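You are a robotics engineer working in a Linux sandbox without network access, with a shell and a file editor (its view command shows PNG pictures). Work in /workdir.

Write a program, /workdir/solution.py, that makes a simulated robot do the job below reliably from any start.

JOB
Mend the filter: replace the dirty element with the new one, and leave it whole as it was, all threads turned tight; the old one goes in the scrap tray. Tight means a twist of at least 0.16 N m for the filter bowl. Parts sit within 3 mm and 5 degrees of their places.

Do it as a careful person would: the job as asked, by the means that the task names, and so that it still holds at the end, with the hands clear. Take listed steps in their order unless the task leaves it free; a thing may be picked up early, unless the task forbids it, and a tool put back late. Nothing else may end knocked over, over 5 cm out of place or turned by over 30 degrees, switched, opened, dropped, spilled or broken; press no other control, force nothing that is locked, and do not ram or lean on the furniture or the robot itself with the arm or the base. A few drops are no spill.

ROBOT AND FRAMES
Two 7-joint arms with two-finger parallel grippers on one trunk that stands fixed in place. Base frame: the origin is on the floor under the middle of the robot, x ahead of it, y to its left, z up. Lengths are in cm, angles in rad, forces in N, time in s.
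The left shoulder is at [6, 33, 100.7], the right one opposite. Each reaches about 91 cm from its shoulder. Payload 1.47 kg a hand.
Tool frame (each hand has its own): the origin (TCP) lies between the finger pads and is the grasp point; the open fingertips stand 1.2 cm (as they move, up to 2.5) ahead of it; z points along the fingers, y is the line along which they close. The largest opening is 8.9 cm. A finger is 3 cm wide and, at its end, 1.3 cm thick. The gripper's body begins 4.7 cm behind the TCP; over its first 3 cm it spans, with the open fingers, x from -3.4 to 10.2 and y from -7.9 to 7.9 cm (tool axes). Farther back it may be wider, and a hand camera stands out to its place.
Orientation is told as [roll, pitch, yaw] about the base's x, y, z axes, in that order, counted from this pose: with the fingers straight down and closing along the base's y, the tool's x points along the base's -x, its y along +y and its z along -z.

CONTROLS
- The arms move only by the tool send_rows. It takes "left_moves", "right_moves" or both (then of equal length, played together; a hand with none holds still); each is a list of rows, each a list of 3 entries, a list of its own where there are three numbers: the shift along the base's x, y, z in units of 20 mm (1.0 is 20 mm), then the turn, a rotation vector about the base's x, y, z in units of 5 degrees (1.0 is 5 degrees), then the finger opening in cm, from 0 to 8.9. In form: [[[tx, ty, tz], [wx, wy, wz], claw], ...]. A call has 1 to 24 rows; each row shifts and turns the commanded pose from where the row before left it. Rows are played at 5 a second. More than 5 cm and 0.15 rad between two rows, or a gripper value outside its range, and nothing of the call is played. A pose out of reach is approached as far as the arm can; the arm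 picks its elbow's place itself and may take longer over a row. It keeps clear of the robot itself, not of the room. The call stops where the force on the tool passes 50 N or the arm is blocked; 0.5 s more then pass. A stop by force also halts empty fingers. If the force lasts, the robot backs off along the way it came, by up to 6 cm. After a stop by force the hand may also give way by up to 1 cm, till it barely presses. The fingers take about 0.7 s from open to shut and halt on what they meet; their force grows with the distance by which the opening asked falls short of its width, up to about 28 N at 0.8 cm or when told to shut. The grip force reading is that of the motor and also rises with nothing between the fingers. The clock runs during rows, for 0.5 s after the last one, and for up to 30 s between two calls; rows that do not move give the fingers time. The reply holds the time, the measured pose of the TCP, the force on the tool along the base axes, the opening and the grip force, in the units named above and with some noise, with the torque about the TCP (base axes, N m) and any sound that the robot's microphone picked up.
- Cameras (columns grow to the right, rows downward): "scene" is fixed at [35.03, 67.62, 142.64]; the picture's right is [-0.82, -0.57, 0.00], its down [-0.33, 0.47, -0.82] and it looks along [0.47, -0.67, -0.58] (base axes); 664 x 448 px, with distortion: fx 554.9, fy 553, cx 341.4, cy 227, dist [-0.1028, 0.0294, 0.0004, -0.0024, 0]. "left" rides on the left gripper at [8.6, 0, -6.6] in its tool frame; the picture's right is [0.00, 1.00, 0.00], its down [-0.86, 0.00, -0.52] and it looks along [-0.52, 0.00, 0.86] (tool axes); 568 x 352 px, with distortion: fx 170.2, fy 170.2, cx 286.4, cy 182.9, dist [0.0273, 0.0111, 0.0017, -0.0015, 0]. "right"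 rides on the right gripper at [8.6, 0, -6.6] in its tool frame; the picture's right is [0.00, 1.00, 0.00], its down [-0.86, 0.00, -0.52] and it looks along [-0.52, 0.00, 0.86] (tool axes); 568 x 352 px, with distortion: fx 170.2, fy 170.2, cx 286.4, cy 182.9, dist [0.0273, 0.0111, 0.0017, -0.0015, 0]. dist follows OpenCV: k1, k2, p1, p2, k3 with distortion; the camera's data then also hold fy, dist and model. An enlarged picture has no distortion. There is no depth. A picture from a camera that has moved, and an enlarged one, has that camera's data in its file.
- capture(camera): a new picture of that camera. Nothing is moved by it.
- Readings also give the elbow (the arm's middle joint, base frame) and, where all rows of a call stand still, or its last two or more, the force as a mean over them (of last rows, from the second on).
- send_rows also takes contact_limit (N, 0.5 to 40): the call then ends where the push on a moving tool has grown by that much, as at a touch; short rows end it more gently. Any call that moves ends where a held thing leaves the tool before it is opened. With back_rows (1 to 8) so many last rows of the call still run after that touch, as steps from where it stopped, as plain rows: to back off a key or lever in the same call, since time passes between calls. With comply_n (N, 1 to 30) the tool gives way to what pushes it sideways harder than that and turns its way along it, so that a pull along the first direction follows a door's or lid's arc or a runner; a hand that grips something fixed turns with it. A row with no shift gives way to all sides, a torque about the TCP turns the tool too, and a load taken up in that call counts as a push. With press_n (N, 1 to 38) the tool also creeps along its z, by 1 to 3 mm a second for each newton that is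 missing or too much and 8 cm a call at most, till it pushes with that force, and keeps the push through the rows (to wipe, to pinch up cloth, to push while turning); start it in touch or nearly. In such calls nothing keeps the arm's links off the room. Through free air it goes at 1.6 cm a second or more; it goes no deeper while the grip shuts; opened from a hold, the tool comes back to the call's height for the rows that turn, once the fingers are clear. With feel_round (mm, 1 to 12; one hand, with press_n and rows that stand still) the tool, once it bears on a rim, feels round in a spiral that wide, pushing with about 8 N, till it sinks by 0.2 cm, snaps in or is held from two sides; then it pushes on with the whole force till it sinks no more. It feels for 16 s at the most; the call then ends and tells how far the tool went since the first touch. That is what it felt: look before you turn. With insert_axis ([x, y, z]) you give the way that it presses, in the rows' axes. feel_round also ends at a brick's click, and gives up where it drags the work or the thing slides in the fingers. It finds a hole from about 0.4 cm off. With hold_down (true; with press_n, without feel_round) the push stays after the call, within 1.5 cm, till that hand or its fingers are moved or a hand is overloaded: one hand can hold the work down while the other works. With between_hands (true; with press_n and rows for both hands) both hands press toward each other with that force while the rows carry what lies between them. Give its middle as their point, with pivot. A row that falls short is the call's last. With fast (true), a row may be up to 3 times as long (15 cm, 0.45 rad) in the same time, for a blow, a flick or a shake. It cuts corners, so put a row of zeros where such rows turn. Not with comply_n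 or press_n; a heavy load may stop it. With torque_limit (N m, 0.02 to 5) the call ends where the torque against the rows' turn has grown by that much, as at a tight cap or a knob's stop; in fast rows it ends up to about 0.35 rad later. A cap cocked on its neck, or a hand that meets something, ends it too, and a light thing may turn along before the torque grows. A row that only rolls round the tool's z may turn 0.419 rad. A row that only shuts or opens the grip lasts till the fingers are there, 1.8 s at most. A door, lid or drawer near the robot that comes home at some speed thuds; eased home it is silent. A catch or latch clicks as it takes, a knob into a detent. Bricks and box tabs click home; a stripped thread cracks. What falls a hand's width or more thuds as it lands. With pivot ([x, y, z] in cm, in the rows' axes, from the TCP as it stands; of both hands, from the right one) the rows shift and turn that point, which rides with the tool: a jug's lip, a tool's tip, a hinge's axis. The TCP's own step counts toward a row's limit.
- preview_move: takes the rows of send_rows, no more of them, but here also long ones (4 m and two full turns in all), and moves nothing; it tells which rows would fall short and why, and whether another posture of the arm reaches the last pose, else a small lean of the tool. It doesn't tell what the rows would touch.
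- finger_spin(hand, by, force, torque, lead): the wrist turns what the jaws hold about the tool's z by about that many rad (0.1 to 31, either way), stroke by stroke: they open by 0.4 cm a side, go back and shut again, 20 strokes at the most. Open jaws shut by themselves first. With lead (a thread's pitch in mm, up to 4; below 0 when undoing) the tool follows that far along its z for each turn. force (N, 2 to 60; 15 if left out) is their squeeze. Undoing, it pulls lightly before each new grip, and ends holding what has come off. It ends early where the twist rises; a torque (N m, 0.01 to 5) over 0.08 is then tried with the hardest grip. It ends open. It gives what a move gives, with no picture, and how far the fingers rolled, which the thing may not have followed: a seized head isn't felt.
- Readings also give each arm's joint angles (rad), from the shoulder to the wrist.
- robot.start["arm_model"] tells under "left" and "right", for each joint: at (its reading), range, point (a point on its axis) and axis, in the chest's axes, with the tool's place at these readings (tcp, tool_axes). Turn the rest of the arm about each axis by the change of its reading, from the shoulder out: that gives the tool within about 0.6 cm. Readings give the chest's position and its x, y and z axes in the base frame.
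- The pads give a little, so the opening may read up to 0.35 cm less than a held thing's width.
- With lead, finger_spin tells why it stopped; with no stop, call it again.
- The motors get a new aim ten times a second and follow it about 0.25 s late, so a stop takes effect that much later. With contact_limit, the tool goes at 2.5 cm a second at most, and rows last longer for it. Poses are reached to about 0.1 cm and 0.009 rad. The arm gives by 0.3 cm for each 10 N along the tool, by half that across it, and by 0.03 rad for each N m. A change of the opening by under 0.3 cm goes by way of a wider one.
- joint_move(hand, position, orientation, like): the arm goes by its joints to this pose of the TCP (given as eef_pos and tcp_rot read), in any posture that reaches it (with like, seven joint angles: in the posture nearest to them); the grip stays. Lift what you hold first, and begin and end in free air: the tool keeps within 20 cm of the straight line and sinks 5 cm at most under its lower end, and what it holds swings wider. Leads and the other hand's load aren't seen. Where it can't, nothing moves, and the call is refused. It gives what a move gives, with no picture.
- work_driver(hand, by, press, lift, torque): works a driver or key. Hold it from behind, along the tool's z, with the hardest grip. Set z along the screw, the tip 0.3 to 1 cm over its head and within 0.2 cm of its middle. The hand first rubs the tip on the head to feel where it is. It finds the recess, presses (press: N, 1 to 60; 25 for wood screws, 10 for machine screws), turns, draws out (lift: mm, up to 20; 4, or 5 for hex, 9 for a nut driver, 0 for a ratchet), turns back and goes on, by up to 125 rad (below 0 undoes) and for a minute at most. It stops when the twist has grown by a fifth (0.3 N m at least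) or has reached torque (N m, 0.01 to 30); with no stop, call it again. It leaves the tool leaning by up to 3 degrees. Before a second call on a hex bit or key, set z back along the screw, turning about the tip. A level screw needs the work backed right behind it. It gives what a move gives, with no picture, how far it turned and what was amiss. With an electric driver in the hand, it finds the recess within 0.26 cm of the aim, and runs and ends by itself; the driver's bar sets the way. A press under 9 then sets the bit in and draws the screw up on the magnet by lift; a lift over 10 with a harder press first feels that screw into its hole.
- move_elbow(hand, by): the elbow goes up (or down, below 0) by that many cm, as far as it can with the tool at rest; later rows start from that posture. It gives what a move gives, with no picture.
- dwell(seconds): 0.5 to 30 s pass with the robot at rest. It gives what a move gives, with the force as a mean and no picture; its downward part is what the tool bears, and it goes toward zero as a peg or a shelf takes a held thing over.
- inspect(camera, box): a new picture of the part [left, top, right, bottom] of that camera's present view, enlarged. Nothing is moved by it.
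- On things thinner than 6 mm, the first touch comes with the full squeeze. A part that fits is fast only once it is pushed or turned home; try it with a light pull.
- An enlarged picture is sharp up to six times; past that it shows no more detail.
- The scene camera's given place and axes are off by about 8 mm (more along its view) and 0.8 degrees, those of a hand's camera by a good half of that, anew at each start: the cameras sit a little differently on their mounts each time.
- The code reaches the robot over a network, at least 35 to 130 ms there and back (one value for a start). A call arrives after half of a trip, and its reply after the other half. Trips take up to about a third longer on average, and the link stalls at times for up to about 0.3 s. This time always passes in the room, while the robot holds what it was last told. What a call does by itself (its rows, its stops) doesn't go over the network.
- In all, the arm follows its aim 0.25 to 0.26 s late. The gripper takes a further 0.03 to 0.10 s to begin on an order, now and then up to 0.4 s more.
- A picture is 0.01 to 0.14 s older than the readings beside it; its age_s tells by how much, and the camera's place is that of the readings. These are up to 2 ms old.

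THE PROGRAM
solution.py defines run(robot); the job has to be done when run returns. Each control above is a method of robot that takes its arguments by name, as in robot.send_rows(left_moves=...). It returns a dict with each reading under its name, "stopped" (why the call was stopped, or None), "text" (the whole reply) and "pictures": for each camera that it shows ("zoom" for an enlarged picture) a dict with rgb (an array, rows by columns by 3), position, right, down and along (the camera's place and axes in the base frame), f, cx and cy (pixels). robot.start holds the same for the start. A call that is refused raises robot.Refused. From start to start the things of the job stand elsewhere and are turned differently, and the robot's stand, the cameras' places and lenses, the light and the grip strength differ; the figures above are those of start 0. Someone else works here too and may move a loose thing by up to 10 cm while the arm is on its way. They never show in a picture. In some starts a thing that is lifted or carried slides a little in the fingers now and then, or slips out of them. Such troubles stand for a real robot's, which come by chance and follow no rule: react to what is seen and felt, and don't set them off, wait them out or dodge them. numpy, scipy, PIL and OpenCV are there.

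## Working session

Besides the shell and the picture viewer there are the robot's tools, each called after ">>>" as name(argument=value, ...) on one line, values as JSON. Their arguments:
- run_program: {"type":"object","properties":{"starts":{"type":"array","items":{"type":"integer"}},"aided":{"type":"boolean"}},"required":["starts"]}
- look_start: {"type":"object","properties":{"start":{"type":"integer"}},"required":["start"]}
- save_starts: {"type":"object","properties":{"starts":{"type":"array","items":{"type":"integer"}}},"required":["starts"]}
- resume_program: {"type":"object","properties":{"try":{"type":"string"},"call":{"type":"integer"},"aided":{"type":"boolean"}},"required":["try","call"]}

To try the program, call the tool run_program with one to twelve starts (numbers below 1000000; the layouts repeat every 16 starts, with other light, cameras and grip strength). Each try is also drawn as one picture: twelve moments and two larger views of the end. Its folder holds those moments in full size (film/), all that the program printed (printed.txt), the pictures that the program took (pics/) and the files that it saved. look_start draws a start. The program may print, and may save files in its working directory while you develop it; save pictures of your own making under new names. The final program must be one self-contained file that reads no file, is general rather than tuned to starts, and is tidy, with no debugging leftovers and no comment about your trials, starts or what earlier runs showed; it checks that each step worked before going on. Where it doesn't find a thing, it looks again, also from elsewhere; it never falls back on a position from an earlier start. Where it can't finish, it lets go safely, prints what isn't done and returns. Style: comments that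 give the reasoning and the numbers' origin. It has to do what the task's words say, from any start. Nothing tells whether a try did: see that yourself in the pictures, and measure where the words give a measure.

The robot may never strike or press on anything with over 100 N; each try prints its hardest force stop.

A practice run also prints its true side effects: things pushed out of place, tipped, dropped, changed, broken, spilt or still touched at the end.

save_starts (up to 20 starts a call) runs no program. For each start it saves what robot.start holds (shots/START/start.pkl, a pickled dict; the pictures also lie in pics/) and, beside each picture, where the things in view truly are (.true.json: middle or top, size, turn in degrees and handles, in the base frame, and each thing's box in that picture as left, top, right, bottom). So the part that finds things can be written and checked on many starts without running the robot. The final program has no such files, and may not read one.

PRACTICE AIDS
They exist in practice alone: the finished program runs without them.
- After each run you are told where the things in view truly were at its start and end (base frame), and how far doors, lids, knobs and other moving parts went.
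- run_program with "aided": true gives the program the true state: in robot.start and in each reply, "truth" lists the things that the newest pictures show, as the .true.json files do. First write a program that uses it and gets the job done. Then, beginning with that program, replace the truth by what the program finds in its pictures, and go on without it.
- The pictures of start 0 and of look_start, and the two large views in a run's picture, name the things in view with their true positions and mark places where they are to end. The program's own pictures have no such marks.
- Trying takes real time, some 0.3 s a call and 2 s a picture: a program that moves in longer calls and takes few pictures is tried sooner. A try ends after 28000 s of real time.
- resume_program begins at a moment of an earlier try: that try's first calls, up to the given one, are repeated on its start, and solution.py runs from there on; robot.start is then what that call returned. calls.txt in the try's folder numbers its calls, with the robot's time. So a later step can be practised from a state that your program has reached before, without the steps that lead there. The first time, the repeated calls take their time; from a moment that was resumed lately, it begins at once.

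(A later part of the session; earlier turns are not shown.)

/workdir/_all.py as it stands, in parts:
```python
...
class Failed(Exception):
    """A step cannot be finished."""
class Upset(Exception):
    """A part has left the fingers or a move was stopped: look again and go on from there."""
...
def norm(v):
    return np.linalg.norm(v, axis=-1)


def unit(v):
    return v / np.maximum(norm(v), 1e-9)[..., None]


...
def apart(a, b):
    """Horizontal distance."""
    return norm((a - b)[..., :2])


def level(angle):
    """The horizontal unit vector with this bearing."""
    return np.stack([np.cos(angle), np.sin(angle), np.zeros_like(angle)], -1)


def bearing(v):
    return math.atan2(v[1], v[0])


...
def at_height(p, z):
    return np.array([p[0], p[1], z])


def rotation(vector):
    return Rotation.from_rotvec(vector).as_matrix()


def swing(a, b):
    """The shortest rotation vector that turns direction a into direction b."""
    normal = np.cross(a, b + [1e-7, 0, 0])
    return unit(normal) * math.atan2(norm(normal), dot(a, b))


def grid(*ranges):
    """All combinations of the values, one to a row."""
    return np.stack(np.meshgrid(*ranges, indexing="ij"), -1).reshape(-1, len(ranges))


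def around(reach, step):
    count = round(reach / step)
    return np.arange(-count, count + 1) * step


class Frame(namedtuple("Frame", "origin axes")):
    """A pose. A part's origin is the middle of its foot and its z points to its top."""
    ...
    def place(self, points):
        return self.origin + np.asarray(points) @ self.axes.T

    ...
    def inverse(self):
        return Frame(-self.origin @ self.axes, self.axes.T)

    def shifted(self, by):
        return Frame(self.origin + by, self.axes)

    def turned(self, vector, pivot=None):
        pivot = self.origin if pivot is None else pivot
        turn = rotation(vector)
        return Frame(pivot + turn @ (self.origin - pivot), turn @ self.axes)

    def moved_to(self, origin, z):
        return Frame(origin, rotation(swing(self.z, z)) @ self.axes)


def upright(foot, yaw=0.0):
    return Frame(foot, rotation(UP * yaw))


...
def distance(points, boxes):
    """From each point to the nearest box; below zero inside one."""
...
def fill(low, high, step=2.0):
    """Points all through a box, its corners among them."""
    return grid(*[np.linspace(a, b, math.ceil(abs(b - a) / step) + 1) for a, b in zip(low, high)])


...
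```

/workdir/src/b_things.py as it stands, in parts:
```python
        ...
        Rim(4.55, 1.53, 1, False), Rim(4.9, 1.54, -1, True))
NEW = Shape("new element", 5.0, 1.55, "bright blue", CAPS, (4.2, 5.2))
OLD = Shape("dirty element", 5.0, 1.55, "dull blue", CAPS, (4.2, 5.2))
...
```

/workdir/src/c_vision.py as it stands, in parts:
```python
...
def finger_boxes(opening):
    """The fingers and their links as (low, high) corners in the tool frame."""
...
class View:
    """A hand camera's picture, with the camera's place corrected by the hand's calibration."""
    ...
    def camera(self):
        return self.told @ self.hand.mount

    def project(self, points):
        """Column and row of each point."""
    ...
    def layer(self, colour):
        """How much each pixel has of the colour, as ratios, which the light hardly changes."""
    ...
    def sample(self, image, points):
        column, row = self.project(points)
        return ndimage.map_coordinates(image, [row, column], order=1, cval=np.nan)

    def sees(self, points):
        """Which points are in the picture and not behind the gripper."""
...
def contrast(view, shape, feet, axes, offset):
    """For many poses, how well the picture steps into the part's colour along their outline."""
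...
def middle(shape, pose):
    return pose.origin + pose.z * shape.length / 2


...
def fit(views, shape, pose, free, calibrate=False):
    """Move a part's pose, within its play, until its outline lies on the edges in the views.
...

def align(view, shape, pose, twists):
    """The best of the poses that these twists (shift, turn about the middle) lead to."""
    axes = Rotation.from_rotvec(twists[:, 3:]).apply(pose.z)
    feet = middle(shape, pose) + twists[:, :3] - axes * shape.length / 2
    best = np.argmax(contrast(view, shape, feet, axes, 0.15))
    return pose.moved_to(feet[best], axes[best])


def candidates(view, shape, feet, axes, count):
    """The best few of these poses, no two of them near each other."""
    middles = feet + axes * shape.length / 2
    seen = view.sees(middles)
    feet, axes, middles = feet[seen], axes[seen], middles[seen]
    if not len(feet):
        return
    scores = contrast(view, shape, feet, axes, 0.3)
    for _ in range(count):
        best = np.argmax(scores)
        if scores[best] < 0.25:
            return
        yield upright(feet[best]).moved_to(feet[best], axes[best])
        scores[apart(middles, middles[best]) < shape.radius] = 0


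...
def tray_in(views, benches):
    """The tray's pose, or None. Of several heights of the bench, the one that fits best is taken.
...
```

```bash
cd /workdir && python3 - <<'E'
s=open('src/c_vision.py').read()
a=s.index('def align(');b=s.index('def candidates(')
s=s[:a]+'''def align(view, shape, pose, free):
    """The pose within the play whose outline has the most contrast: a start for fit."""
    # Steps of 0.15 cm, and turns that move the part's ends by as much.
    sizes = norm(free[:, :3]) + norm(free[:, 3:]) * shape.length / 2 + 1e-6
    twists = grid(*[around(1.3 * size, 0.15) / size for size in sizes]) @ free
    axes = Rotation.from_rotvec(twists[:, 3:]).apply(pose.z)
    feet = middle(shape, pose) + twists[:, :3] - axes * shape.length / 2
    best = np.argmax(contrast(view, shape, feet, axes, 0.15))
    return pose.moved_to(feet[best], axes[best])


'''+s[b:]
open('src/c_vision.py','w').write(s)
E
cat > src/d_hand.py <<'E'

# ---------------------------------------------------------------------------
# Moving
# ---------------------------------------------------------------------------

OPEN = 8.9
FINGERS_DOWN = np.diag([-1.0, 1.0, -1.0])
# From the arm model: the wrist joint lies 24.7 cm behind the TCP and 7.6 cm off the tool's
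# axis, and at most 64.9 cm from the shoulder; 0.4 cm of that is kept in reserve.
WRIST_BACK, WRIST_ASIDE, ARM_LENGTH = 24.7, 7.6, 64.5
# A hand's twist is its yaw counted from the arm's heading. The last joint ends near twists of
# 0 and a full turn, where the camera is on the robot's side.
LEAST_TWIST = 0.4

Load = namedtuple("Load", "shape pose")     # what a hand holds, in its tool frame


def hand_points(*openings):
    """Points all through the hand in its tool frame: fingers, body, camera and wrist."""
    boxes = [((-3.4, -6.0, -8.0), (3.4, 6.0, -4.7)),
             ((3.4, -5.0, -8.0), (10.2, 5.0, -4.7)),
             ((-4.5, -4.5, -28.0), (4.5, 4.5, -10.0))]
    points = [fill(low, high, 2.5) for low, high in boxes]
    points += [fill(low, high, 1.5) for opening in openings for low, high in finger_boxes(opening)]
    return np.concatenate(points)


def part_box(shape, pose):
    r = shape.radius
    return Box(pose, np.array([-r, -r, 0]), np.array([r, r, shape.length]))


def part_points(shape, pose):
    """Points round the part's wall."""
    angle, height = grid(np.arange(12) * TURN / 12, np.linspace(0, shape.length, 5)).T
    return pose.place(shape.radius * level(angle) + height[:, None] * UP)


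class Hand:
    """One arm with its gripper and camera."""

    def __init__(self, robot, side):
        self.robot, self.side = robot, side
        self.shoulder = np.add(robot.start["arm_model"][side]["point"][0], robot.start["chest position"])
        self.mount = upright(np.zeros(3))   # the camera's true place, in the frame that is told
        self.opening, self.load = OPEN, None
        self.read(robot.start)
        self.aim = self.tool                # the commanded pose, from which rows count

    def read(self, reply):
        value = {name: np.array(reply[f"{self.side}_{name}"], float)
                 for name in ("eef_pos", "tcp_rot", "grip_width", "torque")}
        turn = Rotation.from_euler("xyz", value["tcp_rot"]).as_matrix()
        self.tool = Frame(value["eef_pos"], turn @ FINGERS_DOWN)
        self.width, self.torque = float(value["grip_width"]), value["torque"]

    # Poses

    def heading(self, point):
        return bearing(point - self.shoulder)

    def pose(self, point, twist, lean=0.0):
        """The fingers down, or leaning so far that they point away from the shoulder."""
        heading = self.heading(point)
        flat = Frame(point, rotation(UP * (heading + twist)) @ FINGERS_DOWN)
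        return flat.turned(lean * np.cross(-UP, level(heading)))

    def twist(self, tool=None):
        tool = tool or self.aim
        flat = tool.turned(swing(tool.z, -UP))
        return (bearing(-flat.axes[:, 0]) - self.heading(tool.origin)) % TURN

    def plain_twist(self):
        """The nearer of the two twists that have the camera looking away from the robot."""
        return LEAST_TWIST if self.twist() < math.pi else TURN - LEAST_TWIST

    def rest_pose(self):
        """Ahead of its own shoulder, out of the other arm's way."""
        return self.pose(self.shoulder + (36, 0, 5), self.plain_twist())

    def overreach(self, tool):
        wrist = tool.origin - WRIST_BACK * tool.z - self.shoulder
        aside = norm(np.cross(wrist, tool.z))
        return math.hypot(dot(wrist, tool.z), aside - WRIST_ASIDE) - ARM_LENGTH

    def reaches(self, tool):
        # A sideways lean takes up some of the last joint's travel.
        sideways = abs(np.cross(tool.z, level(self.heading(tool.origin)))[2])
        least = LEAST_TWIST - 0.1 + 0.6 * sideways
        return self.overreach(tool) < 0 and least < self.twist(tool) < TURN - least

    def within_reach(self, tool):
        """The pose, leaned as far as the reach asks about the foot of what is held."""
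        pivot = tool.place(self.load.pose.origin) if self.load else tool.origin
        hinge = unit(np.cross(tool.z, tool.origin - self.shoulder))
        for _ in range(4):
            tool = tool.turned(hinge * np.clip(self.overreach(tool) / WRIST_BACK, 0, 0.25), pivot)
        return tool

    def way(self, start, goal, step):
        """Poses along a straight line, with the wrist turning the way that its travel allows."""
        twists = np.array([self.twist(start), self.twist(goal)])
        leans = np.array([swing(-UP, start.z), swing(-UP, goal.z)])
        turn = abs(twists[1] - twists[0]) + norm(leans[1] - leans[0])
        count = max(1, math.ceil(norm(goal.origin - start.origin) / step), math.ceil(turn / 0.14))
        poses = []
        for share in np.arange(1, count + 1) / count:
            mix = np.array([1 - share, share])
            flat = self.pose(mix @ [start.origin, goal.origin], mix @ twists)
            poses.append(self.within_reach(flat.turned(mix @ leans)))
        return poses

    # Moves

    def unfold(self):
        """Go to rest with the elbow up, the posture that leaves the joints the most travel."""
        rest = self.rest_pose()
        last = (self.twist(rest) - math.pi) * np.sign(self.shoulder[1])
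        angles = Rotation.from_matrix(rest.axes @ FINGERS_DOWN).as_euler("xyz")
        self.read(self.robot.joint_move(hand=self.side, position=rest.origin.tolist(),
                                        orientation=angles.tolist(), like=[0, -0.3, 0, 2, 0, 1.4, last]))
        self.aim = rest

    def play(self, poses, most_turn=0.145, **options):
        """Go through the poses, a row each; True if a stop that the options ask for ended that."""
        rows = []
        for pose in poses:
            shift = pose.origin - self.aim.origin
            turn = Rotation.from_matrix(pose.axes @ self.aim.axes.T).as_rotvec()
            count = max(1, math.ceil(norm(shift) / 4.8), math.ceil(norm(turn) / most_turn))
            rows += count * [[(shift / 2 / count).tolist(), (np.degrees(turn) / 5 / count).tolist(), self.opening]]
            self.aim = pose
        for first in range(0, len(rows), 24):
            reply = self.robot.send_rows(**{f"{self.side}_moves": rows[first:first + 24]}, **options)
            self.read(reply)
            if reply["stopped"]:
                break
        # Friction in the joints leaves the tool up to 0.25 cm off; more means that it fell short.
        if reply["stopped"] or "press_n" in options or norm(self.tool.origin - self.aim.origin) > 0.5:
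            self.aim = self.tool
        if self.load and self.width < 2 * self.load.shape.radius - 1:
            raise Upset(f"the {self.load.shape.name} has left the fingers")
        if reply["stopped"] and not options:
            raise Upset(f"the {self.side} arm was stopped")
        return bool(reply["stopped"])

    def move(self, goal):
        """Through free air: at 20 cm/s, or 12 cm/s with a load."""
        if norm(goal.origin - self.aim.origin) + norm((goal.axes - self.aim.axes).ravel()) > 0.005:
            self.play(self.way(self.aim, goal, 2.4 if self.load else 4.0))

    def probe(self, rise, limit=4, step=0.5):
        """Straight up or down, until the push grows by the limit; True if it did."""
        return self.play(self.way(self.aim, self.aim.shifted(UP * rise), step), contact_limit=limit)

    def creep_to(self, goal):
        """Go to the pose, and take out what the joints' friction leaves of the way sideways."""
        self.move(goal)
        for _ in range(3):
            error = (goal.origin - self.tool.origin) * (1, 1, 0)
            if norm(error) < 0.08:
                break
            self.play([self.aim.shifted(error)] * 3)

    def roll(self, angle, rise=0.0, step=0.28, **options):
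        """Turn about the vertical through the TCP; True if it was stopped."""
        count = math.ceil(abs(angle) / step)
        shares = np.arange(1, count + 1) / count
        return self.play([self.aim.turned(UP * angle * s).shifted(UP * rise * s) for s in shares], 0.4, **options)

    def set_fingers(self, opening):
        self.opening, self.load = opening, None
        self.play([self.aim] * 3)

    def grip(self, shape):
        """Shut the fingers; True if they hold something of the part's width."""
        self.set_fingers(0.0)
        # The pads give by up to 0.35 cm.
        return -0.6 < self.width - 2 * shape.radius < 0.4

    def twist_felt(self):
        """The twist on the tool about the vertical; one reading is off by about 0.04 N m."""
        readings = []
        for _ in range(2):
            self.read(self.robot.dwell(seconds=0.5))
            readings.append(self.torque[2])
        return np.mean(readings)

    # Pictures

    def look(self):
        # The arm swings on for a moment after a move, and a picture is older than its pose.
        self.read(self.robot.dwell(seconds=0.5))
        return View(self.robot.capture(camera=self.side)["pictures"][self.side], self)

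    def enlarge(self, wide, shape, pose):
        """An enlarged picture of the part of the wide one that has the pose in it, or None."""
        centre = middle(shape, pose)
        if not wide.sees(centre):
            return None
        points = part_points(shape, pose)
        spots = np.array(wide.project(points + 1.5 * unit(points - centre)))
        low = np.maximum(spots.min(1), 0).astype(int).tolist()
        high = np.minimum(spots.max(1) + 1, wide.picture["rgb"].shape[1::-1]).astype(int).tolist()
        return View(self.robot.inspect(camera=self.side, box=low + high)["pictures"]["zoom"], self)

E
cat > src/e_bench.py <<'E'

# ---------------------------------------------------------------------------
# What stands where, and which ways are free
# ---------------------------------------------------------------------------

# Where a part is to go: the point under it; how far over it to pause and look; how deep the
# part sinks into its seat; the most lean of the hand there; and whether it has to stand.
Goal = namedtuple("Goal", "point hover entry lean standing")


def stands(pose):
    return pose.z[2] > 0.7


def same_place(shape, a, b, within):
    return apart(middle(shape, a), middle(shape, b)) < within and dot(a.z, b.z) > 0.97


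class Bench:
    """What has been seen of the bench and the things on it."""

    def __init__(self, tray):
        self.tray = tray
        self.height = tray.origin[2]
        self.machine = None     # its frame, once the filter and the motor are found
        self.spots = None       # points of the bench round the filter ...
        self.room = None        # ... and how far each is from anything that is not bare bench
        self.parts = {}         # the last known pose of each part

    def map(self, views):
        """Place the machine by the bowl on it and the motor behind it, and note the bare bench."""
        foot = self.parts[BOWL].origin - BOWL_SEAT * UP
        self.height = foot[2]
        self.tray = tray_in(views, [self.height]) or self.tray
        side = around(24, 1.0)
        self.spots = foot + grid(side, side, [0])
        bare, blue = np.zeros((2, len(self.spots)), bool)
        for view in views:
            seen = view.sees(self.spots)
            colours = np.array([view.sample(view.layer(c), self.spots) for c in ("bright blue", "red", "black")]).T
            # Most of what is seen is bench; shadows may halve its brightness.
            bare |= seen & np.all(np.abs(colours - np.median(colours[seen], 0)) < (0.1, 0.1, 0.7), 1)
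            blue |= view.sample(view.layer("bright blue"), self.spots + MOTOR[2] * UP) > 0.35
        self.room = ndimage.distance_transform_edt(bare.reshape(len(side), -1)).ravel()
        # The floor is blue too, but lies farther from the filter than the motor.
        blue &= apart(self.spots, foot) < 17.5
        labels, count = ndimage.label(blue.reshape(len(side), -1))
        if not count:
            raise Failed("the pump was not found")
        motor = self.spots[labels.ravel() == np.argmax(np.bincount(labels[labels > 0]))].mean(0)
        self.machine = upright(foot, bearing(motor - foot) - bearing(MOTOR))

    def seat(self, shape):
        """Where the part's foot is when it is home on the filter."""
        return self.machine.origin + UP * (BOWL_SEAT if shape is BOWL else BOSS_TOP)

    def on_filter(self, pose):
        return self.machine is not None and stands(pose) and apart(pose.origin, self.machine.origin) < 1.0

    def in_tray(self, point):
        return np.all(np.abs(self.tray.inverse().place(point)[:2]) < TRAY_SIZE / 2 - 1.0)

    def floor(self, point):
        return self.height + TRAY_FLOOR * self.in_tray(point)

    def resting(self, shape, pose):
        """How a part would rest that is about in this pose, and the play that this leaves."""
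        centre = middle(shape, pose)
        if self.on_filter(pose):
            return pose.moved_to(self.seat(shape), UP), play((0.1, 0.1, 0.6), (0.02, 0.02, 0))
        if self.machine is None:
            # Only the bowl is sought so early, and the heights are still rough.
            return pose, play((1, 1, 1.5))
        if stands(pose):
            return pose.moved_to(at_height(centre, self.floor(centre)), UP), play((1, 1, 0.15))
        axis = unit(pose.z * (1, 1, 0))
        foot = at_height(centre, self.floor(centre) + shape.radius) - axis * shape.length / 2
        return pose.moved_to(foot, axis), play((0.7, 0.7, 0.25), (0, 0, 0.2))

    def guesses(self, view, shape):
        """Where the part may be in the picture, the likeliest places first."""
        if shape in self.parts:
            yield self.parts[shape]
        below = at_height(view.tool.origin, self.height)
        if self.machine is None:
            feet = below + grid(around(30, 0.5), around(40, 0.5), [BOWL_SEAT])
            yield from candidates(view, shape, feet, np.broadcast_to(UP, feet.shape), 4)
            return
        feet = self.vacant(shape, below + grid(around(28, 0.4), around(32, 0.4), [0]))
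        yield from candidates(view, shape, feet, np.broadcast_to(UP, feet.shape), 3)
        if not any(self.on_filter(pose) for other, pose in self.parts.items()
                   if other is not shape and shape is not BOWL):
            yield upright(self.seat(shape))
        # An element is the same from both ends.
        axes = level(np.arange(0, TURN if shape is BOWL else math.pi, TURN / 24))
        middles = self.vacant(shape, below + grid(around(21, 0.6), around(21, 0.6), [shape.radius]))
        feet = middles[:, None] - axes * shape.length / 2
        yield from candidates(view, shape, feet.reshape(-1, 3), np.tile(axes, (len(middles), 1)), 4)

    def vacant(self, shape, points):
        """Those of the points where nothing else stands."""
        return points[distance(points + UP, self.obstacles(shape)) > 0.3]

    def obstacles(self, but=None):
        boxes = [part_box(shape, pose) for shape, pose in self.parts.items() if shape is not but]
        if self.machine is not None:
            boxes += [Box(self.machine, low, high) for low, high in MACHINE]
        x, y = TRAY_SIZE / 2
        for low, high in (((-x, y - 0.8), (x, y)), ((-x, -y), (x, 0.8 - y)),
                          ((x - 0.8, -y), (x, y)), ((-x, -y), (0.8 - x, y))):
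            boxes.append(Box(self.tray, np.array([*low, 0]), np.array([*high, TRAY_RIM])))
        return boxes

    def clearance(self, tools, points, but=None):
        """For each pose of the tool, how near these points of it come to anything."""
        placed = np.array([tool.place(points) for tool in tools])
        # The bench's height is well known, so a small gap over it is as good as a wide one.
        over_bench = 4 * (placed[..., 2] - self.height)
        return np.minimum(distance(placed, self.obstacles(but)), over_bench).min(1)

    def free_spot(self, shape):
        """A goal on the bare bench, near the filter and the robot, with room for the hand."""
        room = np.minimum(self.room, distance(self.spots + 0.4 * UP, self.obstacles(shape)))
        room = np.minimum(room, apart(self.spots, self.tray.origin) - norm(TRAY_SIZE) / 2)
        for other, pose in self.parts.items():
            if other is not shape:
                room = np.minimum(room, apart(self.spots, middle(other, pose)) - 5)
        # Beyond 7 cm more room is no gain.
        score = np.minimum(room, 7) - 0.2 * apart(self.spots, self.machine.origin) - 0.1 * norm(self.spots[:, :2])
        if room[np.argmax(score)] < shape.radius + 1:
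            raise Failed("there is no free spot on the bench")
        return Goal(self.spots[np.argmax(score)], 2.5, 0.0, 1.15, False)

    def costs(self, hand, tools, shape):
        """How awkward each pose is for gripping or letting go of the part; inf if it is unfit."""
        cost = np.full(len(tools), np.inf)
        fit_for = [k for k, tool in enumerate(tools) if hand.reaches(tool)]
        if fit_for:
            points = hand_points(opening_for(shape), 2 * shape.radius)
            for k, gap in zip(fit_for, self.clearance([tools[k] for k in fit_for], points, shape)):
                if gap > 0.3:
                    cost[k] = (2 * norm(swing(-UP, tools[k].z)) + 3 * max(0, 1 - gap / 2.5) ** 2
                               + 0.1 * max(0, hand.overreach(tools[k]) + 3)
                               + 0.03 * abs(hand.twist(tools[k]) - hand.twist()))
        return cost

    def best_put(self, hand, load, goal):
        """The cost and the tool's pose of the best way to set the load down at the goal."""
        tool = Frame(goal.point, FINGERS_DOWN)
        tools = [set_down(tool.turned(UP * yaw), load, goal.point) for yaw in np.arange(24) * TURN / 24]
        standing = stands(tools[0] @ load.pose)
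        if norm(swing(-UP, tools[0].z)) > goal.lean or (goal.standing and not standing):
            return np.inf, None
        cost = self.costs(hand, tools, load.shape)
        if not standing:
            # A lying part is best stood up from the robot's side, so its top should point there.
            cost += [1 + dot((tool @ load.pose).z, level(hand.heading(goal.point))) for tool in tools]
        return cost.min(), tools[np.argmin(cost)]

    def best_grasp(self, hand, shape, goal):
        """The cost and the tool's pose of the best grip with which the hand can reach the goal."""
        pose = self.parts[shape]
        poses = [pose]
        if not stands(pose) and shape is not BOWL:
            poses.append(pose.turned(UP * math.pi, middle(shape, pose)))
        best = np.inf, None, None
        for pose, pitch, hold in itertools.product(poses, PITCHES, shape.holds):
            tools = self.grasps(shape, pose, pitch, hold)
            cost = self.costs(hand, tools, shape) + 0.3 * shape.holds.index(hold)
            if tools and cost.min() < best[0]:
                tool = tools[np.argmin(cost)]
                total = cost.min() + self.best_put(hand, Load(shape, tool.inverse() @ pose), goal)[0]
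                if total < best[0]:
                    best = total, tool, pose
        return best

    def grasps(self, shape, pose, pitch, hold):
        """Grips across the part's wall with the fingers closing level and pitched against its axis."""
        if stands(pose):
            closing, along = level(np.arange(24) * TURN / 24), UP
        else:
            closing, along = np.outer([1, -1], unit(np.cross(UP, pose.z))), pose.z
            hold -= 0.3 * (hold - shape.length / 2) + 0.2
        tips = fill(*finger_boxes(2 * shape.radius)[0])
        tools = []
        for y in closing:
            z = rotation(y * pitch) @ -along
            tool = Frame(pose.origin + hold * pose.z, np.column_stack([np.cross(y, z), y, z]))
            if z[2] < -0.4:
                # Back off until the shut fingertips keep 0.4 cm over what the part rests on.
                short = self.floor(tool.origin) + 0.4 - tool.place(tips)[:, 2].min()
                tool = tool.shifted(z * max(short, 0) / z[2])
                # The gripper's body begins 4.7 cm behind the TCP.
                if tool.inverse().place(part_points(shape, pose))[:, 2].min() > -4.6:
                    tools.append(tool)
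        return tools


# Angles between the fingers and a part's axis: none for a plain grip from above, small ones to
# gain reach, about 1 to stand a lying part up, and a right angle just to carry it.
PITCHES = (0.0, 0.15, -0.15, 0.3, -0.3, 0.45, -0.45, 0.6, -0.6, 0.8, -0.8, 1.05, -1.05, 1.3, -1.3, 1.57, -1.57)


def opening_for(shape):
    return 2 * shape.radius + 2.2


def set_down(tool, load, point):
    """The tool's pose, turned as little as needed, with which the load rests on the point."""
    shape = load.shape
    axis = (tool @ load.pose).z
    # A part that is held crosswise is laid down; any other is stood up.
    standing = -load.pose.z[2] > math.cos(1.2)
    tool = tool.turned(swing(axis, UP if standing else axis * (1, 1, 0)))
    centre = point + UP * (shape.length / 2 if standing else shape.radius)
    return tool.shifted(centre - middle(shape, tool @ load.pose))

E
cat > src/f_job.py <<'E'

# ---------------------------------------------------------------------------
# The job
# ---------------------------------------------------------------------------

FOUND = 0.5         # the share of an outline that has to lie on edges
STROKE = 5.0        # of the wrist's 6.1 rad of travel
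TIGHT = 0.27        # well over the 0.16 N m asked, and just under the 0.29 that loosens the bowl
TRIES = 8


class Job:
    def __init__(self, robot):
        self.robot = robot
        self.hands = [Hand(robot, "left"), Hand(robot, "right")]
        self.active = None      # the hand that is over the bench; the other is at rest
        self.bench = None
        self.home = None        # the bowl's pose as it was found

    # Getting about

    def travel(self, hand, goal):
        """Up, across and down, at the lowest height that keeps 1.5 cm from everything."""
        if self.active not in (None, hand):
            self.travel(self.active, self.active.rest_pose())
        self.active = hand
        start = hand.aim

        def at(height):
            return [Frame(at_height(end.origin, height), end.axes) for end in (start, goal)]

        def gap(height):
            points, held = hand_points(hand.opening if not hand.load else hand.width), None
            if hand.load:
                points, held = np.concatenate([points, part_points(*hand.load)]), hand.load.shape
            poses = [at(height)[0], *hand.way(*at(height), 2.0)]
            return min(1.5, self.bench.clearance(poses, points, held).min())

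        height = max(start.origin[2], goal.origin[2])
        if self.bench and gap(height) < 1.5:
            height = max(height + np.arange(0, 20, 1.5), key=gap)
        for pose in (*at(height), goal):
            hand.move(pose)

    def nearest(self, point):
        return min(self.hands, key=lambda hand: norm(point - hand.shoulder))

    def lookouts(self):
        """Hands and their poses for a look over all that the arms reach, at shoulder height."""
        for twist, ahead in ((None, 51), (math.pi, 58)):
            for hand in self.hands:
                for inward in (13, 33, -8):
                    point = hand.shoulder + (ahead, -inward * np.sign(hand.shoulder[1]), 5)
                    yield hand, hand.pose(point, twist or hand.plain_twist())

    def headroom(self, hand, tool, shape):
        """How far the open hand has to rise from a grip to be 1.5 cm over the part."""
        top = part_points(shape, self.bench.parts[shape])[:, 2].max()
        return top + 1.5 - tool.place(hand_points(opening_for(shape)))[:, 2].min()

    # Finding things

    def spot(self, hand, shape, search=True):
        """Look for the part from where the hand is, and note its pose; True if it is seen."""
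        wide = hand.look()
        for guess in itertools.islice(self.bench.guesses(wide, shape), None if search else 1):
            guess, free = self.bench.resting(shape, guess)
            view = hand.enlarge(wide, shape, guess)
            if view:
                pose, share = fit([view], shape, align(view, shape, guess, free), free)
                if share > FOUND:
                    known = self.bench.parts.get(shape, pose)
                    self.bench.parts[shape] = known.moved_to(pose.origin, pose.z)
                    return True
        return False

    def find(self, hand, shape):
        """Look for the part: twice from here, as it may be moving, and then from elsewhere."""
        if self.spot(hand, shape) or self.spot(hand, shape):
            return
        places = []
        if shape in self.bench.parts:
            above = at_height(middle(shape, self.bench.parts[shape]), self.bench.height + 20)
            places = [(hand, hand.pose(above, twist)) for twist in (hand.plain_twist(), math.pi)]
        for hand, pose in itertools.chain(places, self.lookouts()):
            self.travel(hand, pose)
            if self.spot(hand, shape):
                return
        raise Failed(f"the {shape.name} was not found")

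    def calibrate(self, hand):
        """Fit the bowl's pose and the camera's place on the hand together.

        The bowl stands fast, so views from all sides tell the two apart; those with a lean
        do so for the height as well.
        """
        views, pose = [], self.bench.parts[BOWL]
        sides = [(LEAST_TWIST, 0.5), (1.7, 0.0), (math.pi, 0.5), (4.7, 0.0)]
        for twist, lean in sides if hand.twist() < math.pi else [(TURN - t, lean) for t, lean in sides]:
            tool = hand.pose(middle(BOWL, pose), twist, lean)
            # 10 cm from its middle, the fingertips pass 4 cm over the bowl.
            self.travel(hand, tool.shifted(-10 * tool.z))
            view = hand.enlarge(hand.look(), BOWL, pose)
            if view:
                views.append(view)
        free = play((1, 1, 1))
        for count in range(1, len(views) + 1):
            # Add view by view, each time starting from where that view shows the bowl.
            shift = align(views[count - 1], BOWL, pose, free * (1 if count == 1 else 0.7)).origin - pose.origin
            if count == 1:
                pose = pose.shifted(shift)
        return views

    def survey(self):
        """Find the tray, the filter and the new element, and calibrate the cameras."""
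        for hand in self.hands:
            hand.unfold()
        views, tray = [], None
        for hand, pose in self.lookouts():
            self.travel(hand, pose)
            views.append(hand.look())
            # Two views of the tray tell the bench's height to about 1.5 cm.
            if len(views) > 1 and (tray := tray_in(views[-2:], hand.shoulder[2] - np.arange(10, 45, 0.5))):
                break
        if not tray:
            raise Failed("the scrap tray was not found")
        self.bench = Bench(tray)
        self.find(hand, BOWL)

E
```

```text
(no output)
```

```bash
cd /workdir && python3 - <<'E'
s=open('src/f_job.py').read()
a=s.index('    def spot(');b=s.index('    def find(')
s=s[:a]+'''    def spot(self, hand, shape, search=True):
        """Look for the part from where the hand is and note its pose; gives the view or None."""
        wide = hand.look()
        for guess in itertools.islice(self.bench.guesses(wide, shape), None if search else 1):
            guess, free = self.bench.resting(shape, guess)
            view = hand.enlarge(wide, shape, guess)
            if view:
                pose, share = fit([view], shape, align(view, shape, guess, free), free)
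                if share > FOUND:
                    known = self.bench.parts.get(shape, pose)
                    self.bench.parts[shape] = known.moved_to(pose.origin, pose.z)
                    return view
        return None

'''+s[b:]
a=s.index('    def calibrate(')
s=s[:a]+'''    def calibrate(self, hand):
        """Fit the bowl's pose and the camera's place on the hand together.

        The bowl stands fast, so views from all sides tell the two apart; those with a lean
        do so for the height as well.
        """
        views, feet = [], []
        backward = hand.twist() > math.pi
        for twist, lean in ((LEAST_TWIST, 0.5), (1.7, 0.0), (math.pi, 0.5), (4.7, 0.0)):
            tool = hand.pose(middle(BOWL, self.bench.parts[BOWL]), TURN - twist if backward else twist, lean)
            # At 10 cm from its middle, the fingertips pass some 4 cm over the bowl.
            self.travel(hand, tool.shifted(-10 * tool.z))
            if view := self.spot(hand, BOWL):
                views.append(view)
                feet.append(self.bench.parts[BOWL].origin)
        if len(views) < 3:
            raise Failed(f"the {hand.side} camera does not show the bowl from enough sides")
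        # A first estimate: each view has the bowl off by the camera's shift, which turns with the hand.
        slopes = np.concatenate([np.hstack([np.eye(3), -view.told.axes]) for view in views])
        foot, shift = np.linalg.lstsq(slopes, np.concatenate(feet), rcond=None)[0].reshape(2, 3)
        hand.mount = upright(shift)
        self.bench.parts[BOWL], share = fit(views, BOWL, upright(foot), play((1, 1, 1)), calibrate=True)
        if share < FOUND:
            raise Failed(f"the {hand.side} camera's views of the bowl do not agree")

    def survey(self):
        """Find the tray, the filter and the new element, and calibrate the cameras."""
        for hand in self.hands:
            hand.unfold()
        views, tray = [], None
        for hand, pose in self.lookouts():
            self.travel(hand, pose)
            views.append(hand.look())
            # Two views of the tray tell the bench's height to about 1.5 cm.
            if len(views) > 1 and (tray := tray_in(views[-2:], hand.shoulder[2] - np.arange(10, 45, 0.5))):
                break
        if not tray:
            raise Failed("the scrap tray was not found")
        self.bench = Bench(tray)
        self.find(hand, BOWL)
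        feet = []
        for hand in sorted(self.hands, key=lambda hand: hand is not self.active):
            self.calibrate(hand)
            feet.append(self.bench.parts[BOWL].origin)
        if norm(feet[0] - feet[1]) > 1.0:
            raise Failed("the two cameras do not agree on where the filter is")
        self.home = self.bench.parts[BOWL] = upright(np.mean(feet, 0))
        self.bench.map(views)
        hand, pose = next(self.lookouts())
        self.travel(hand, pose)
        self.find(hand, NEW)

    # Picking up and setting down

    def take(self, hand, shape, tool, pose):
        """Grip the part with the tool's pose planned for it; False if it is no longer there."""
        grip = pose.inverse() @ tool
        rise = self.headroom(hand, tool, shape)
        self.travel(hand, tool.shifted(UP * rise))
        hand.set_fingers(opening_for(shape))
        self.bench.parts[shape] = pose
        self.find(hand, shape)
        seen = self.bench.parts[shape]
        if not same_place(shape, seen, pose, 1.0):
            return False
        tool = seen @ grip
        self.travel(hand, tool.shifted(UP * rise))
        # Someone may move it even now, so feel the way down and look again before shutting.
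        there = (not hand.probe(-rise, limit=5) and self.spot(hand, shape, search=False)
                 and same_place(shape, self.bench.parts[shape], seen, 0.5))
        if not (there and hand.grip(shape)):
            hand.set_fingers(opening_for(shape))
            hand.probe(tool.origin[2] + rise - hand.aim.origin[2], limit=10)
            return False
        hand.take_on(shape, self.bench.parts[shape])
        # Nothing is forced: the part has to come away with a light pull.
        if hand.probe(2.0, limit=12):
            self.let_go(hand)
            raise Failed(f"the {shape.name} does not come away")
        return True

    def check_load(self, hand):
        """Measure how the part sits in the fingers, in which it may have slid."""
        shape, held = hand.load
        wide = hand.look()
        pose = hand.tool @ held
        view = hand.enlarge(wide, shape, pose)
        if view:
            # The pads keep it centred and square, but it may slide and tip between them.
            along = np.column_stack([np.cross(hand.tool.axes[:, 1], pose.z), hand.tool.axes[:, 1], pose.z])
            free = play((0.6, 0.05, 1.2), (0.005, 0.12, 0), along)
            pose, share = fit([view], shape, align(view, shape, pose, free), free)
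            if share > FOUND:
                hand.load = Load(shape, hand.tool.inverse() @ pose)

    def put(self, hand, goal):
        """Set the load down by touch and let go; if it does not get home, lift it again."""
        shape = hand.load.shape
        tool = self.bench.best_put(hand, hand.load, goal)[1]
        if tool is None:
            goal = self.bench.free_spot(shape)
            tool = self.bench.best_put(hand, hand.load, goal)[1]
        if tool is None:
            raise Failed(f"the {shape.name} cannot be set down")
        self.travel(hand, tool.shifted(UP * goal.hover))
        self.check_load(hand)
        if self.bench.in_tray(goal.point) and not self.tray_still_there(hand):
            return
        tool = set_down(tool, hand.load, goal.point)
        # Pause 1.2 cm over the seat's edge, to allow for a part that slides on the way.
        pause = goal.entry + 1.2
        hand.move(tool.shifted(UP * goal.hover))
        touched = hand.probe(pause - goal.hover)
        if not touched:
            if goal.entry:
                hand.creep_to(tool.shifted(UP * pause))
            touched = hand.probe(-pause - 1.0, step=0.25)

        def short():
            return hand.tool.origin[2] - set_down(hand.tool, hand.load, goal.point).origin[2]

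        if touched and short() > 0.25:
            self.check_load(hand)
        if touched and goal.entry and 0.25 < short() < goal.entry + 0.5:
            # It bears on the edge of its seat.
            hand.play([hand.aim] * 4, press_n=8, feel_round=5, insert_axis=[0, 0, -1])
        if touched and short() < (0.35 if goal.entry else 0.9):
            self.let_go(hand)
            self.find(hand, shape)
        else:
            hand.probe(tool.origin[2] + goal.hover - hand.aim.origin[2], limit=12)

    def tray_still_there(self, hand):
        """Note where the tray is now; False if it has been moved."""
        before = self.bench.tray
        poses = (hand.pose(at_height(before.origin, self.bench.height + 22), twist, 0.2)
                 for twist in (hand.plain_twist(), math.pi))
        while not (tray := tray_in([hand.look()], [self.bench.height])):
            pose = next(poses, None)
            if pose is None:
                raise Failed("the scrap tray was not found")
            self.travel(hand, pose)
            before = None
        self.bench.tray = tray
        return before is not None and apart(tray.origin, before.origin) < 1.5

    def let_go(self, hand):
        shape = hand.load.shape
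        self.bench.parts[shape] = hand.tool @ hand.load.pose
        hand.set_fingers(opening_for(shape))
        hand.move(hand.aim.shifted(UP * self.headroom(hand, hand.aim, shape)))

    def carry(self, shape, where, arrived):
        """Bring the part to the goal that where() gives, until it is seen to have arrived."""
        for _ in range(TRIES):
            hand = self.active
            try:
                if not hand.load:
                    if arrived(self.bench.parts[shape]):
                        return
                    hand, tool, pose = self.plan(shape, where())
                    if not self.take(hand, shape, tool, pose):
                        continue
                self.put(hand, where())
            except Upset as upset:
                print(upset)
                self.recover(self.active, shape)
        if self.active.load or not arrived(self.bench.parts[shape]):
            raise Failed(f"the {shape.name} could not be put in its place")

    def plan(self, shape, goal):
        """The hand and grip to use: one that serves for the goal, or else for a spot on the way."""
        for goal in (goal, self.bench.free_spot(shape)):
            options = [(*self.bench.best_grasp(hand, shape, goal), hand) for hand in self.hands]
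            cost, tool, pose, hand = min(options, key=lambda option: option[0] + 0.3 * (option[3] is not self.active))
            if cost < np.inf:
                return hand, tool, pose
        raise Failed(f"the {shape.name} lies where the fingers cannot get at it")

    def recover(self, hand, shape):
        """After an upset, rise clear and see where the part is."""
        if hand.load and hand.width > 2 * shape.radius - 1:
            hand.probe(3.0, limit=12)
            return
        if hand.load:
            self.bench.parts[shape], hand.load = hand.tool @ hand.load.pose, None
        hand.move(hand.aim.shifted(UP * max(3.0, self.bench.height + 14 - hand.aim.origin[2])))
        hand.set_fingers(OPEN)
        self.find(hand, shape)

    # The thread

    def grip_bowl(self, hand, twist):
        """Take a fresh grip on the bowl where it stands on the filter, squarely on its axis."""
        pose = hand.tool @ hand.load.pose if hand.load else self.bench.parts[BOWL]
        self.bench.parts[BOWL] = pose = pose.moved_to(at_height(self.home.origin, pose.origin[2]), UP)
        tool = hand.pose(pose.origin + UP * BOWL.holds[0], twist)
        if hand.load:
            hand.set_fingers(2 * BOWL.radius + 1.2)
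            hand.roll(twist - hand.twist(), step=0.38)
        else:
            rise = self.headroom(hand, tool, BOWL)
            self.travel(hand, tool.shifted(UP * rise))
            hand.set_fingers(opening_for(BOWL))
            if hand.probe(-rise, limit=5):
                raise Failed("the fingers do not get round the bowl")
        hand.creep_to(tool)
        if not hand.grip(BOWL):
            raise Failed("the fingers do not hold the bowl")
        hand.take_on(BOWL, pose)

    def wind(self, hand, angle, pitch=PITCH, **options):
        """Turn the bowl (above 0 undoes it), stroke by stroke; True if the twist stopped that."""
        way = np.sign(angle)
        while abs(angle) > 1e-3:
            travel = STROKE / 2 + way * (math.pi - hand.twist())
            if not hand.load or travel < min(abs(angle), 0.5):
                self.grip_bowl(hand, math.pi - way * STROKE / 2)
                travel = STROKE
            stroke = way * min(abs(angle), travel)
            if hand.roll(stroke, stroke / TURN * pitch, **options):
                return True
            angle -= stroke
        return False

    def unscrew(self):
        """Undo the bowl until a light pull lifts it; ends with the bowl in the hand."""
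        hand = self.nearest(self.home.origin)
        angle = THREAD_TURNS * TURN + 0.8
        for _ in range(4):
            if self.wind(hand, angle, torque_limit=1.5):
                raise Failed("the bowl does not turn")
            height = hand.aim.origin[2]
            if not hand.probe(1.5, limit=10, step=0.3):
                return
            hand.move(Frame(at_height(hand.aim.origin, height), hand.aim.axes))
            angle = TURN
        raise Failed("the bowl does not come off its thread")

    def screw_on(self):
        """Screw the bowl down from the start of its thread; True if it ends tight and home."""
        hand = self.nearest(self.home.origin)
        # The thread takes wherever it is begun, so first turn the bowl back to point as it did.
        back = (bearing(self.home.axes[:, 0]) - bearing(self.bench.parts[BOWL].axes[:, 0])) % TURN
        self.grip_bowl(hand, math.pi + STROKE / 2 - min(back, STROKE))
        idle = hand.twist_felt()
        self.wind(hand, back, pitch=0)
        # The seal is squeezed over the last 0.55 rad, by 0.5 N m a rad; then comes a hard stop.
        self.wind(hand, 0.8 - THREAD_TURNS * TURN, torque_limit=0.25)
        twist, left = hand.twist_felt() - idle, 1.5 * TURN
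        while twist < TIGHT and left > 0:
            step = np.clip(TIGHT - twist, 0.04, 0.25)
            self.wind(hand, -step)
            twist, left = hand.twist_felt() - idle, left - step
        self.let_go(hand)
        self.find(hand, BOWL)
        print(f"the bowl was turned down with {twist:.2f} N m")
        return twist >= TIGHT and self.is_home(BOWL, self.bench.parts[BOWL])

    # The steps

    def is_home(self, shape, pose):
        return norm(pose.origin - self.bench.seat(shape)) < 0.3 and pose.z[2] > math.cos(math.radians(5))

    def take_bowl_off(self):
        self.unscrew()
        self.carry(BOWL, lambda: self.bench.free_spot(BOWL),
                   lambda pose: stands(pose) and not self.bench.on_filter(pose))

    def scrap_old_element(self):
        bench = self.bench
        bench.parts[OLD] = upright(bench.seat(OLD))
        self.carry(OLD, lambda: Goal(bench.tray.origin + UP * TRAY_FLOOR, TRAY_RIM + 1.5, 0.0, 1.15, False),
                   lambda pose: bench.in_tray(middle(OLD, pose)))

    def fit_new_element(self):
        entry = SPIGOT_TOP - BOSS_TOP
        self.carry(NEW, lambda: Goal(self.bench.seat(NEW), entry + 2.0, entry, 0.65, True),
                   lambda pose: self.is_home(NEW, pose))

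    def put_bowl_on(self):
        start = self.bench.seat(BOWL) + UP * THREAD_TURNS * PITCH
        entry = self.bench.seat(NEW)[2] - start[2]
        goal = Goal(start, entry + NEW.length + 2.0, entry, 0.65, True)
        for attempt in range(3):
            if attempt:
                self.unscrew()
            self.carry(BOWL, lambda: goal, self.bench.on_filter)
            if self.screw_on():
                return
        raise Failed("the bowl does not go tight on its thread")

    def withdraw(self):
        """Set down what is still held, and take the hands away."""
        hand = self.active
        if hand is None:
            return
        if hand.load:
            hand.probe(self.bench.height - hand.aim.origin[2])
            self.let_go(hand)
        self.travel(hand, hand.rest_pose())


def run(robot):
    job = Job(robot)
    steps = [("find the parts", job.survey),
             ("take the bowl off", job.take_bowl_off),
             ("put the dirty element in the scrap tray", job.scrap_old_element),
             ("fit the new element", job.fit_new_element),
             ("screw the bowl on tight", job.put_bowl_on)]
    try:
        while steps:
            steps[0][1]()
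            print("done:", steps.pop(0)[0])
    except (Failed, Upset, robot.Refused) as reason:
        print(f"stopped, as {reason}. Not done: {'; '.join(name for name, _ in steps)}")
    try:
        job.withdraw()
    except (Upset, robot.Refused) as reason:
        print(f"the hands are not clear, as {reason}")
'''
open('src/f_job.py','w').write(s)
s=open('src/d_hand.py').read()
s=s.replace('''    def twist_felt(self):''','''    def take_on(self, shape, pose):
        """Note the part as held; the fingers have centred it between them as they shut."""
        held = self.tool.inverse() @ pose
        self.load = Load(shape, held.shifted((0, -middle(shape, held)[1], 0)))

    def twist_felt(self):''')
open('src/d_hand.py','w').write(s)
E
cat > tail.py <<'E'

# ======== development wrapper (not part of the final program) ========
import sys, pickle, time, traceback
_run = run
_TN = {'bowl': 'filter bowl', 'new element': 'element', 'dirty element': 'dirty element'}
FAULT = globals().get('FAULT')
class _Spy:
    def __init__(s, robot, log):
        s.r, s.log, s.start, s.Refused, s.T, s.clock, s.job, s.n = robot, log, robot.start, robot.Refused, {}, 0, None, 0
        s.upd(robot.start)
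    def upd(s, r):
        for t in r.get('truth', []): s.T[t['name']] = t
        s.clock = r.get('clock', s.clock)
    def __getattr__(s, name):
        def call(**k):
            if FAULT: k = FAULT(s, name, k) or k
            r = getattr(s.r, name)(**k); s.upd(r); s.n += 1
            if name in ('send_rows', 'joint_move'):
                side = k.get('hand') or ('left' if 'left_moves' in k else 'right')
                extra = [x for x in r['text'].split('\n') if not x.startswith(('clock', 'left_', 'right_', 'chest', 'left joints allow', 'right joints allow', 'stops so far', 'stopped in'))]
                who = [f.name for f in traceback.extract_stack()[:-1] if f.name not in ('play', '<module>', 'run', 'call')][-3:]
                print(s.n, s.clock, side[0], '/'.join(who), len(k.get(side + '_moves', [])), r[side + '_eef_pos'], r[side + '_tcp_rot'], 'F', r[side + '_contact_force'], 'Tz', r[side + '_torque'][2], 'w', r[side + '_grip_width'], 'q', [r[side + '_joint angles'][i] for i in (0, 4, 5, 6)], ('STOP ' + r['stopped'][:110]) if r['stopped'] else '', ('>> ' + ' | '.join(extra)[:300]) if extra else '', file=s.log)
            return r
        return call
def run(robot):
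    global fit, print
    log = open('log.txt', 'w'); spy = _Spy(robot, log); D = []
    _fit = fit; _print = print
    def print(*a, **k):
        _print(*a, **k)
        if 'file' not in k: _print('PRINT', *a, file=log)
    def fit(views, shape, pose, free, calibrate=False):
        out, share = _fit(views, shape, pose, free, calibrate)
        t = spy.T.get(_TN[shape.name]); who = traceback.extract_stack()[-2].name
        err = np.round(middle(shape, out) - t['centre'], 2).tolist() if t else None
        print('   FIT', len(D), who, shape.name, views[0].hand.side, 'share %.2f' % share, np.round(middle(shape, out), 2).tolist(), 'tilt %.1f' % math.degrees(math.acos(min(1, out.z[2]))), 'err', err, t and (t['tilt'], t['yaw']), ('mount', np.round(views[0].hand.mount.origin, 2).tolist()) if calibrate else '', file=log)
        v = views[-1]
        D.append(dict(who=who, shape=shape.name, side=v.hand.side, pic=v.picture, tool=tuple(v.tool), w=v.opening, mount=tuple(v.hand.mount), guess=tuple(pose), free=free, pose=tuple(out), share=share, truth=t, clock=spy.clock))
        return out, share
    _look = Hand.look
    def look(self):
        v = _look(self)
        D.append(dict(who='look', side=self.side, pic=v.picture, tool=tuple(v.tool), w=v.opening, mount=tuple(self.mount), all=dict(spy.T), clock=spy.clock))
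        return v
    Hand.look = look
    _felt = Hand.twist_felt
    def felt(self):
        t = _felt(self); print('   TWIST %.3f' % t, spy.T.get('filter bowl'), file=log); return t
    Hand.twist_felt = felt
    _init = Job.__init__
    def init(self, r): _init(self, r); spy.job = self
    Job.__init__ = init
    try:
        _run(spy)
    except Exception:
        traceback.print_exc(file=sys.stdout); traceback.print_exc(file=log)
    pickle.dump(D, open('data.pkl', 'wb')); log.close()
E
cat > build.sh <<'E'
#!/bin/bash
# build.sh [extra dev files...]
cd /workdir; cat src/*.py "$@" > solution.py; python3 -m pyflakes solution.py 2>/dev/null | head; python3 -c "import ast;ast.parse(open('solution.py').read())"; wc -l solution.py
E
chmod +x build.sh; ./build.sh tail.py
```

```text
1346 solution.py
```

>>> run_program(starts=[16,27], aided=true)

```text
start 16: the program ran to its end; ended at 219 s after 184 calls; force stops 2, the hardest at 54 N; side effects: none; picture: runs/015_start16/film.png
truly, at the start (base frame, cm): element middle [72.9, 20.5, 76.5], turned 51.0 degrees; filter bowl middle [68.5, 4.0, 83.0], turned -90.0 degrees; dirty element middle [68.5, 4.0, 82.0], turned -90.0 degrees; filter scrap top [62.3, -18.3, 74.4], turned -122.0 degrees; scrap tray middle [62.3, -18.3, 75.7], turned -122.0 degrees
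truly, at the end (base frame, cm): element middle [72.9, 20.5, 76.5], turned 51.0 degrees; filter bowl middle [63.3, -5.4, 77.8], turned 110.0 degrees; dirty element middle [58.0, 3.8, 75.5], turned 108.0 degrees; filter scrap top [62.3, -18.3, 74.4], turned -122.0 degrees; scrap tray middle [62.3, -18.3, 75.7], turned -122.0 degrees
done: find the parts
stopped, as the bowl could not be put in its place. Not done: take the bowl off; put the dirty element in the scrap tray; fit the new element; screw the bowl on tight

start 27: the program ran to its end; ended at 509 s after 389 calls; force stops 0; side effects: none; picture: runs/015_start27/film.png
truly, at the start (base frame, cm): element middle [62.3, 10.6, 76.5], turned -168.0 degrees; filter bowl middle [68.5, -1.0, 83.0], turned -90.0 degrees; dirty element middle [68.5, -1.0, 82.0], turned -90.0 degrees; filter scrap top [70.3, -23.0, 74.4], turned -79.0 degrees; scrap tray middle [70.3, -23.0, 75.7], turned -79.0 degrees
truly, at the end (base frame, cm): element middle [68.5, -1.0, 82.0], turned 135.0 degrees; filter bowl middle [57.7, -1.2, 78.5], turned -42.0 degrees; dirty element middle [69.9, -22.6, 76.9], turned -56.0 degrees; filter scrap top [70.3, -23.0, 74.4], turned -79.0 degrees; scrap tray middle [70.3, -23.0, 75.7], turned -79.0 degrees
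done: find the parts
done: take the bowl off
done: put the dirty element in the scrap tray
stopped, as the new element could not be put in its place. Not done: fit the new element; screw the bowl on tight
```

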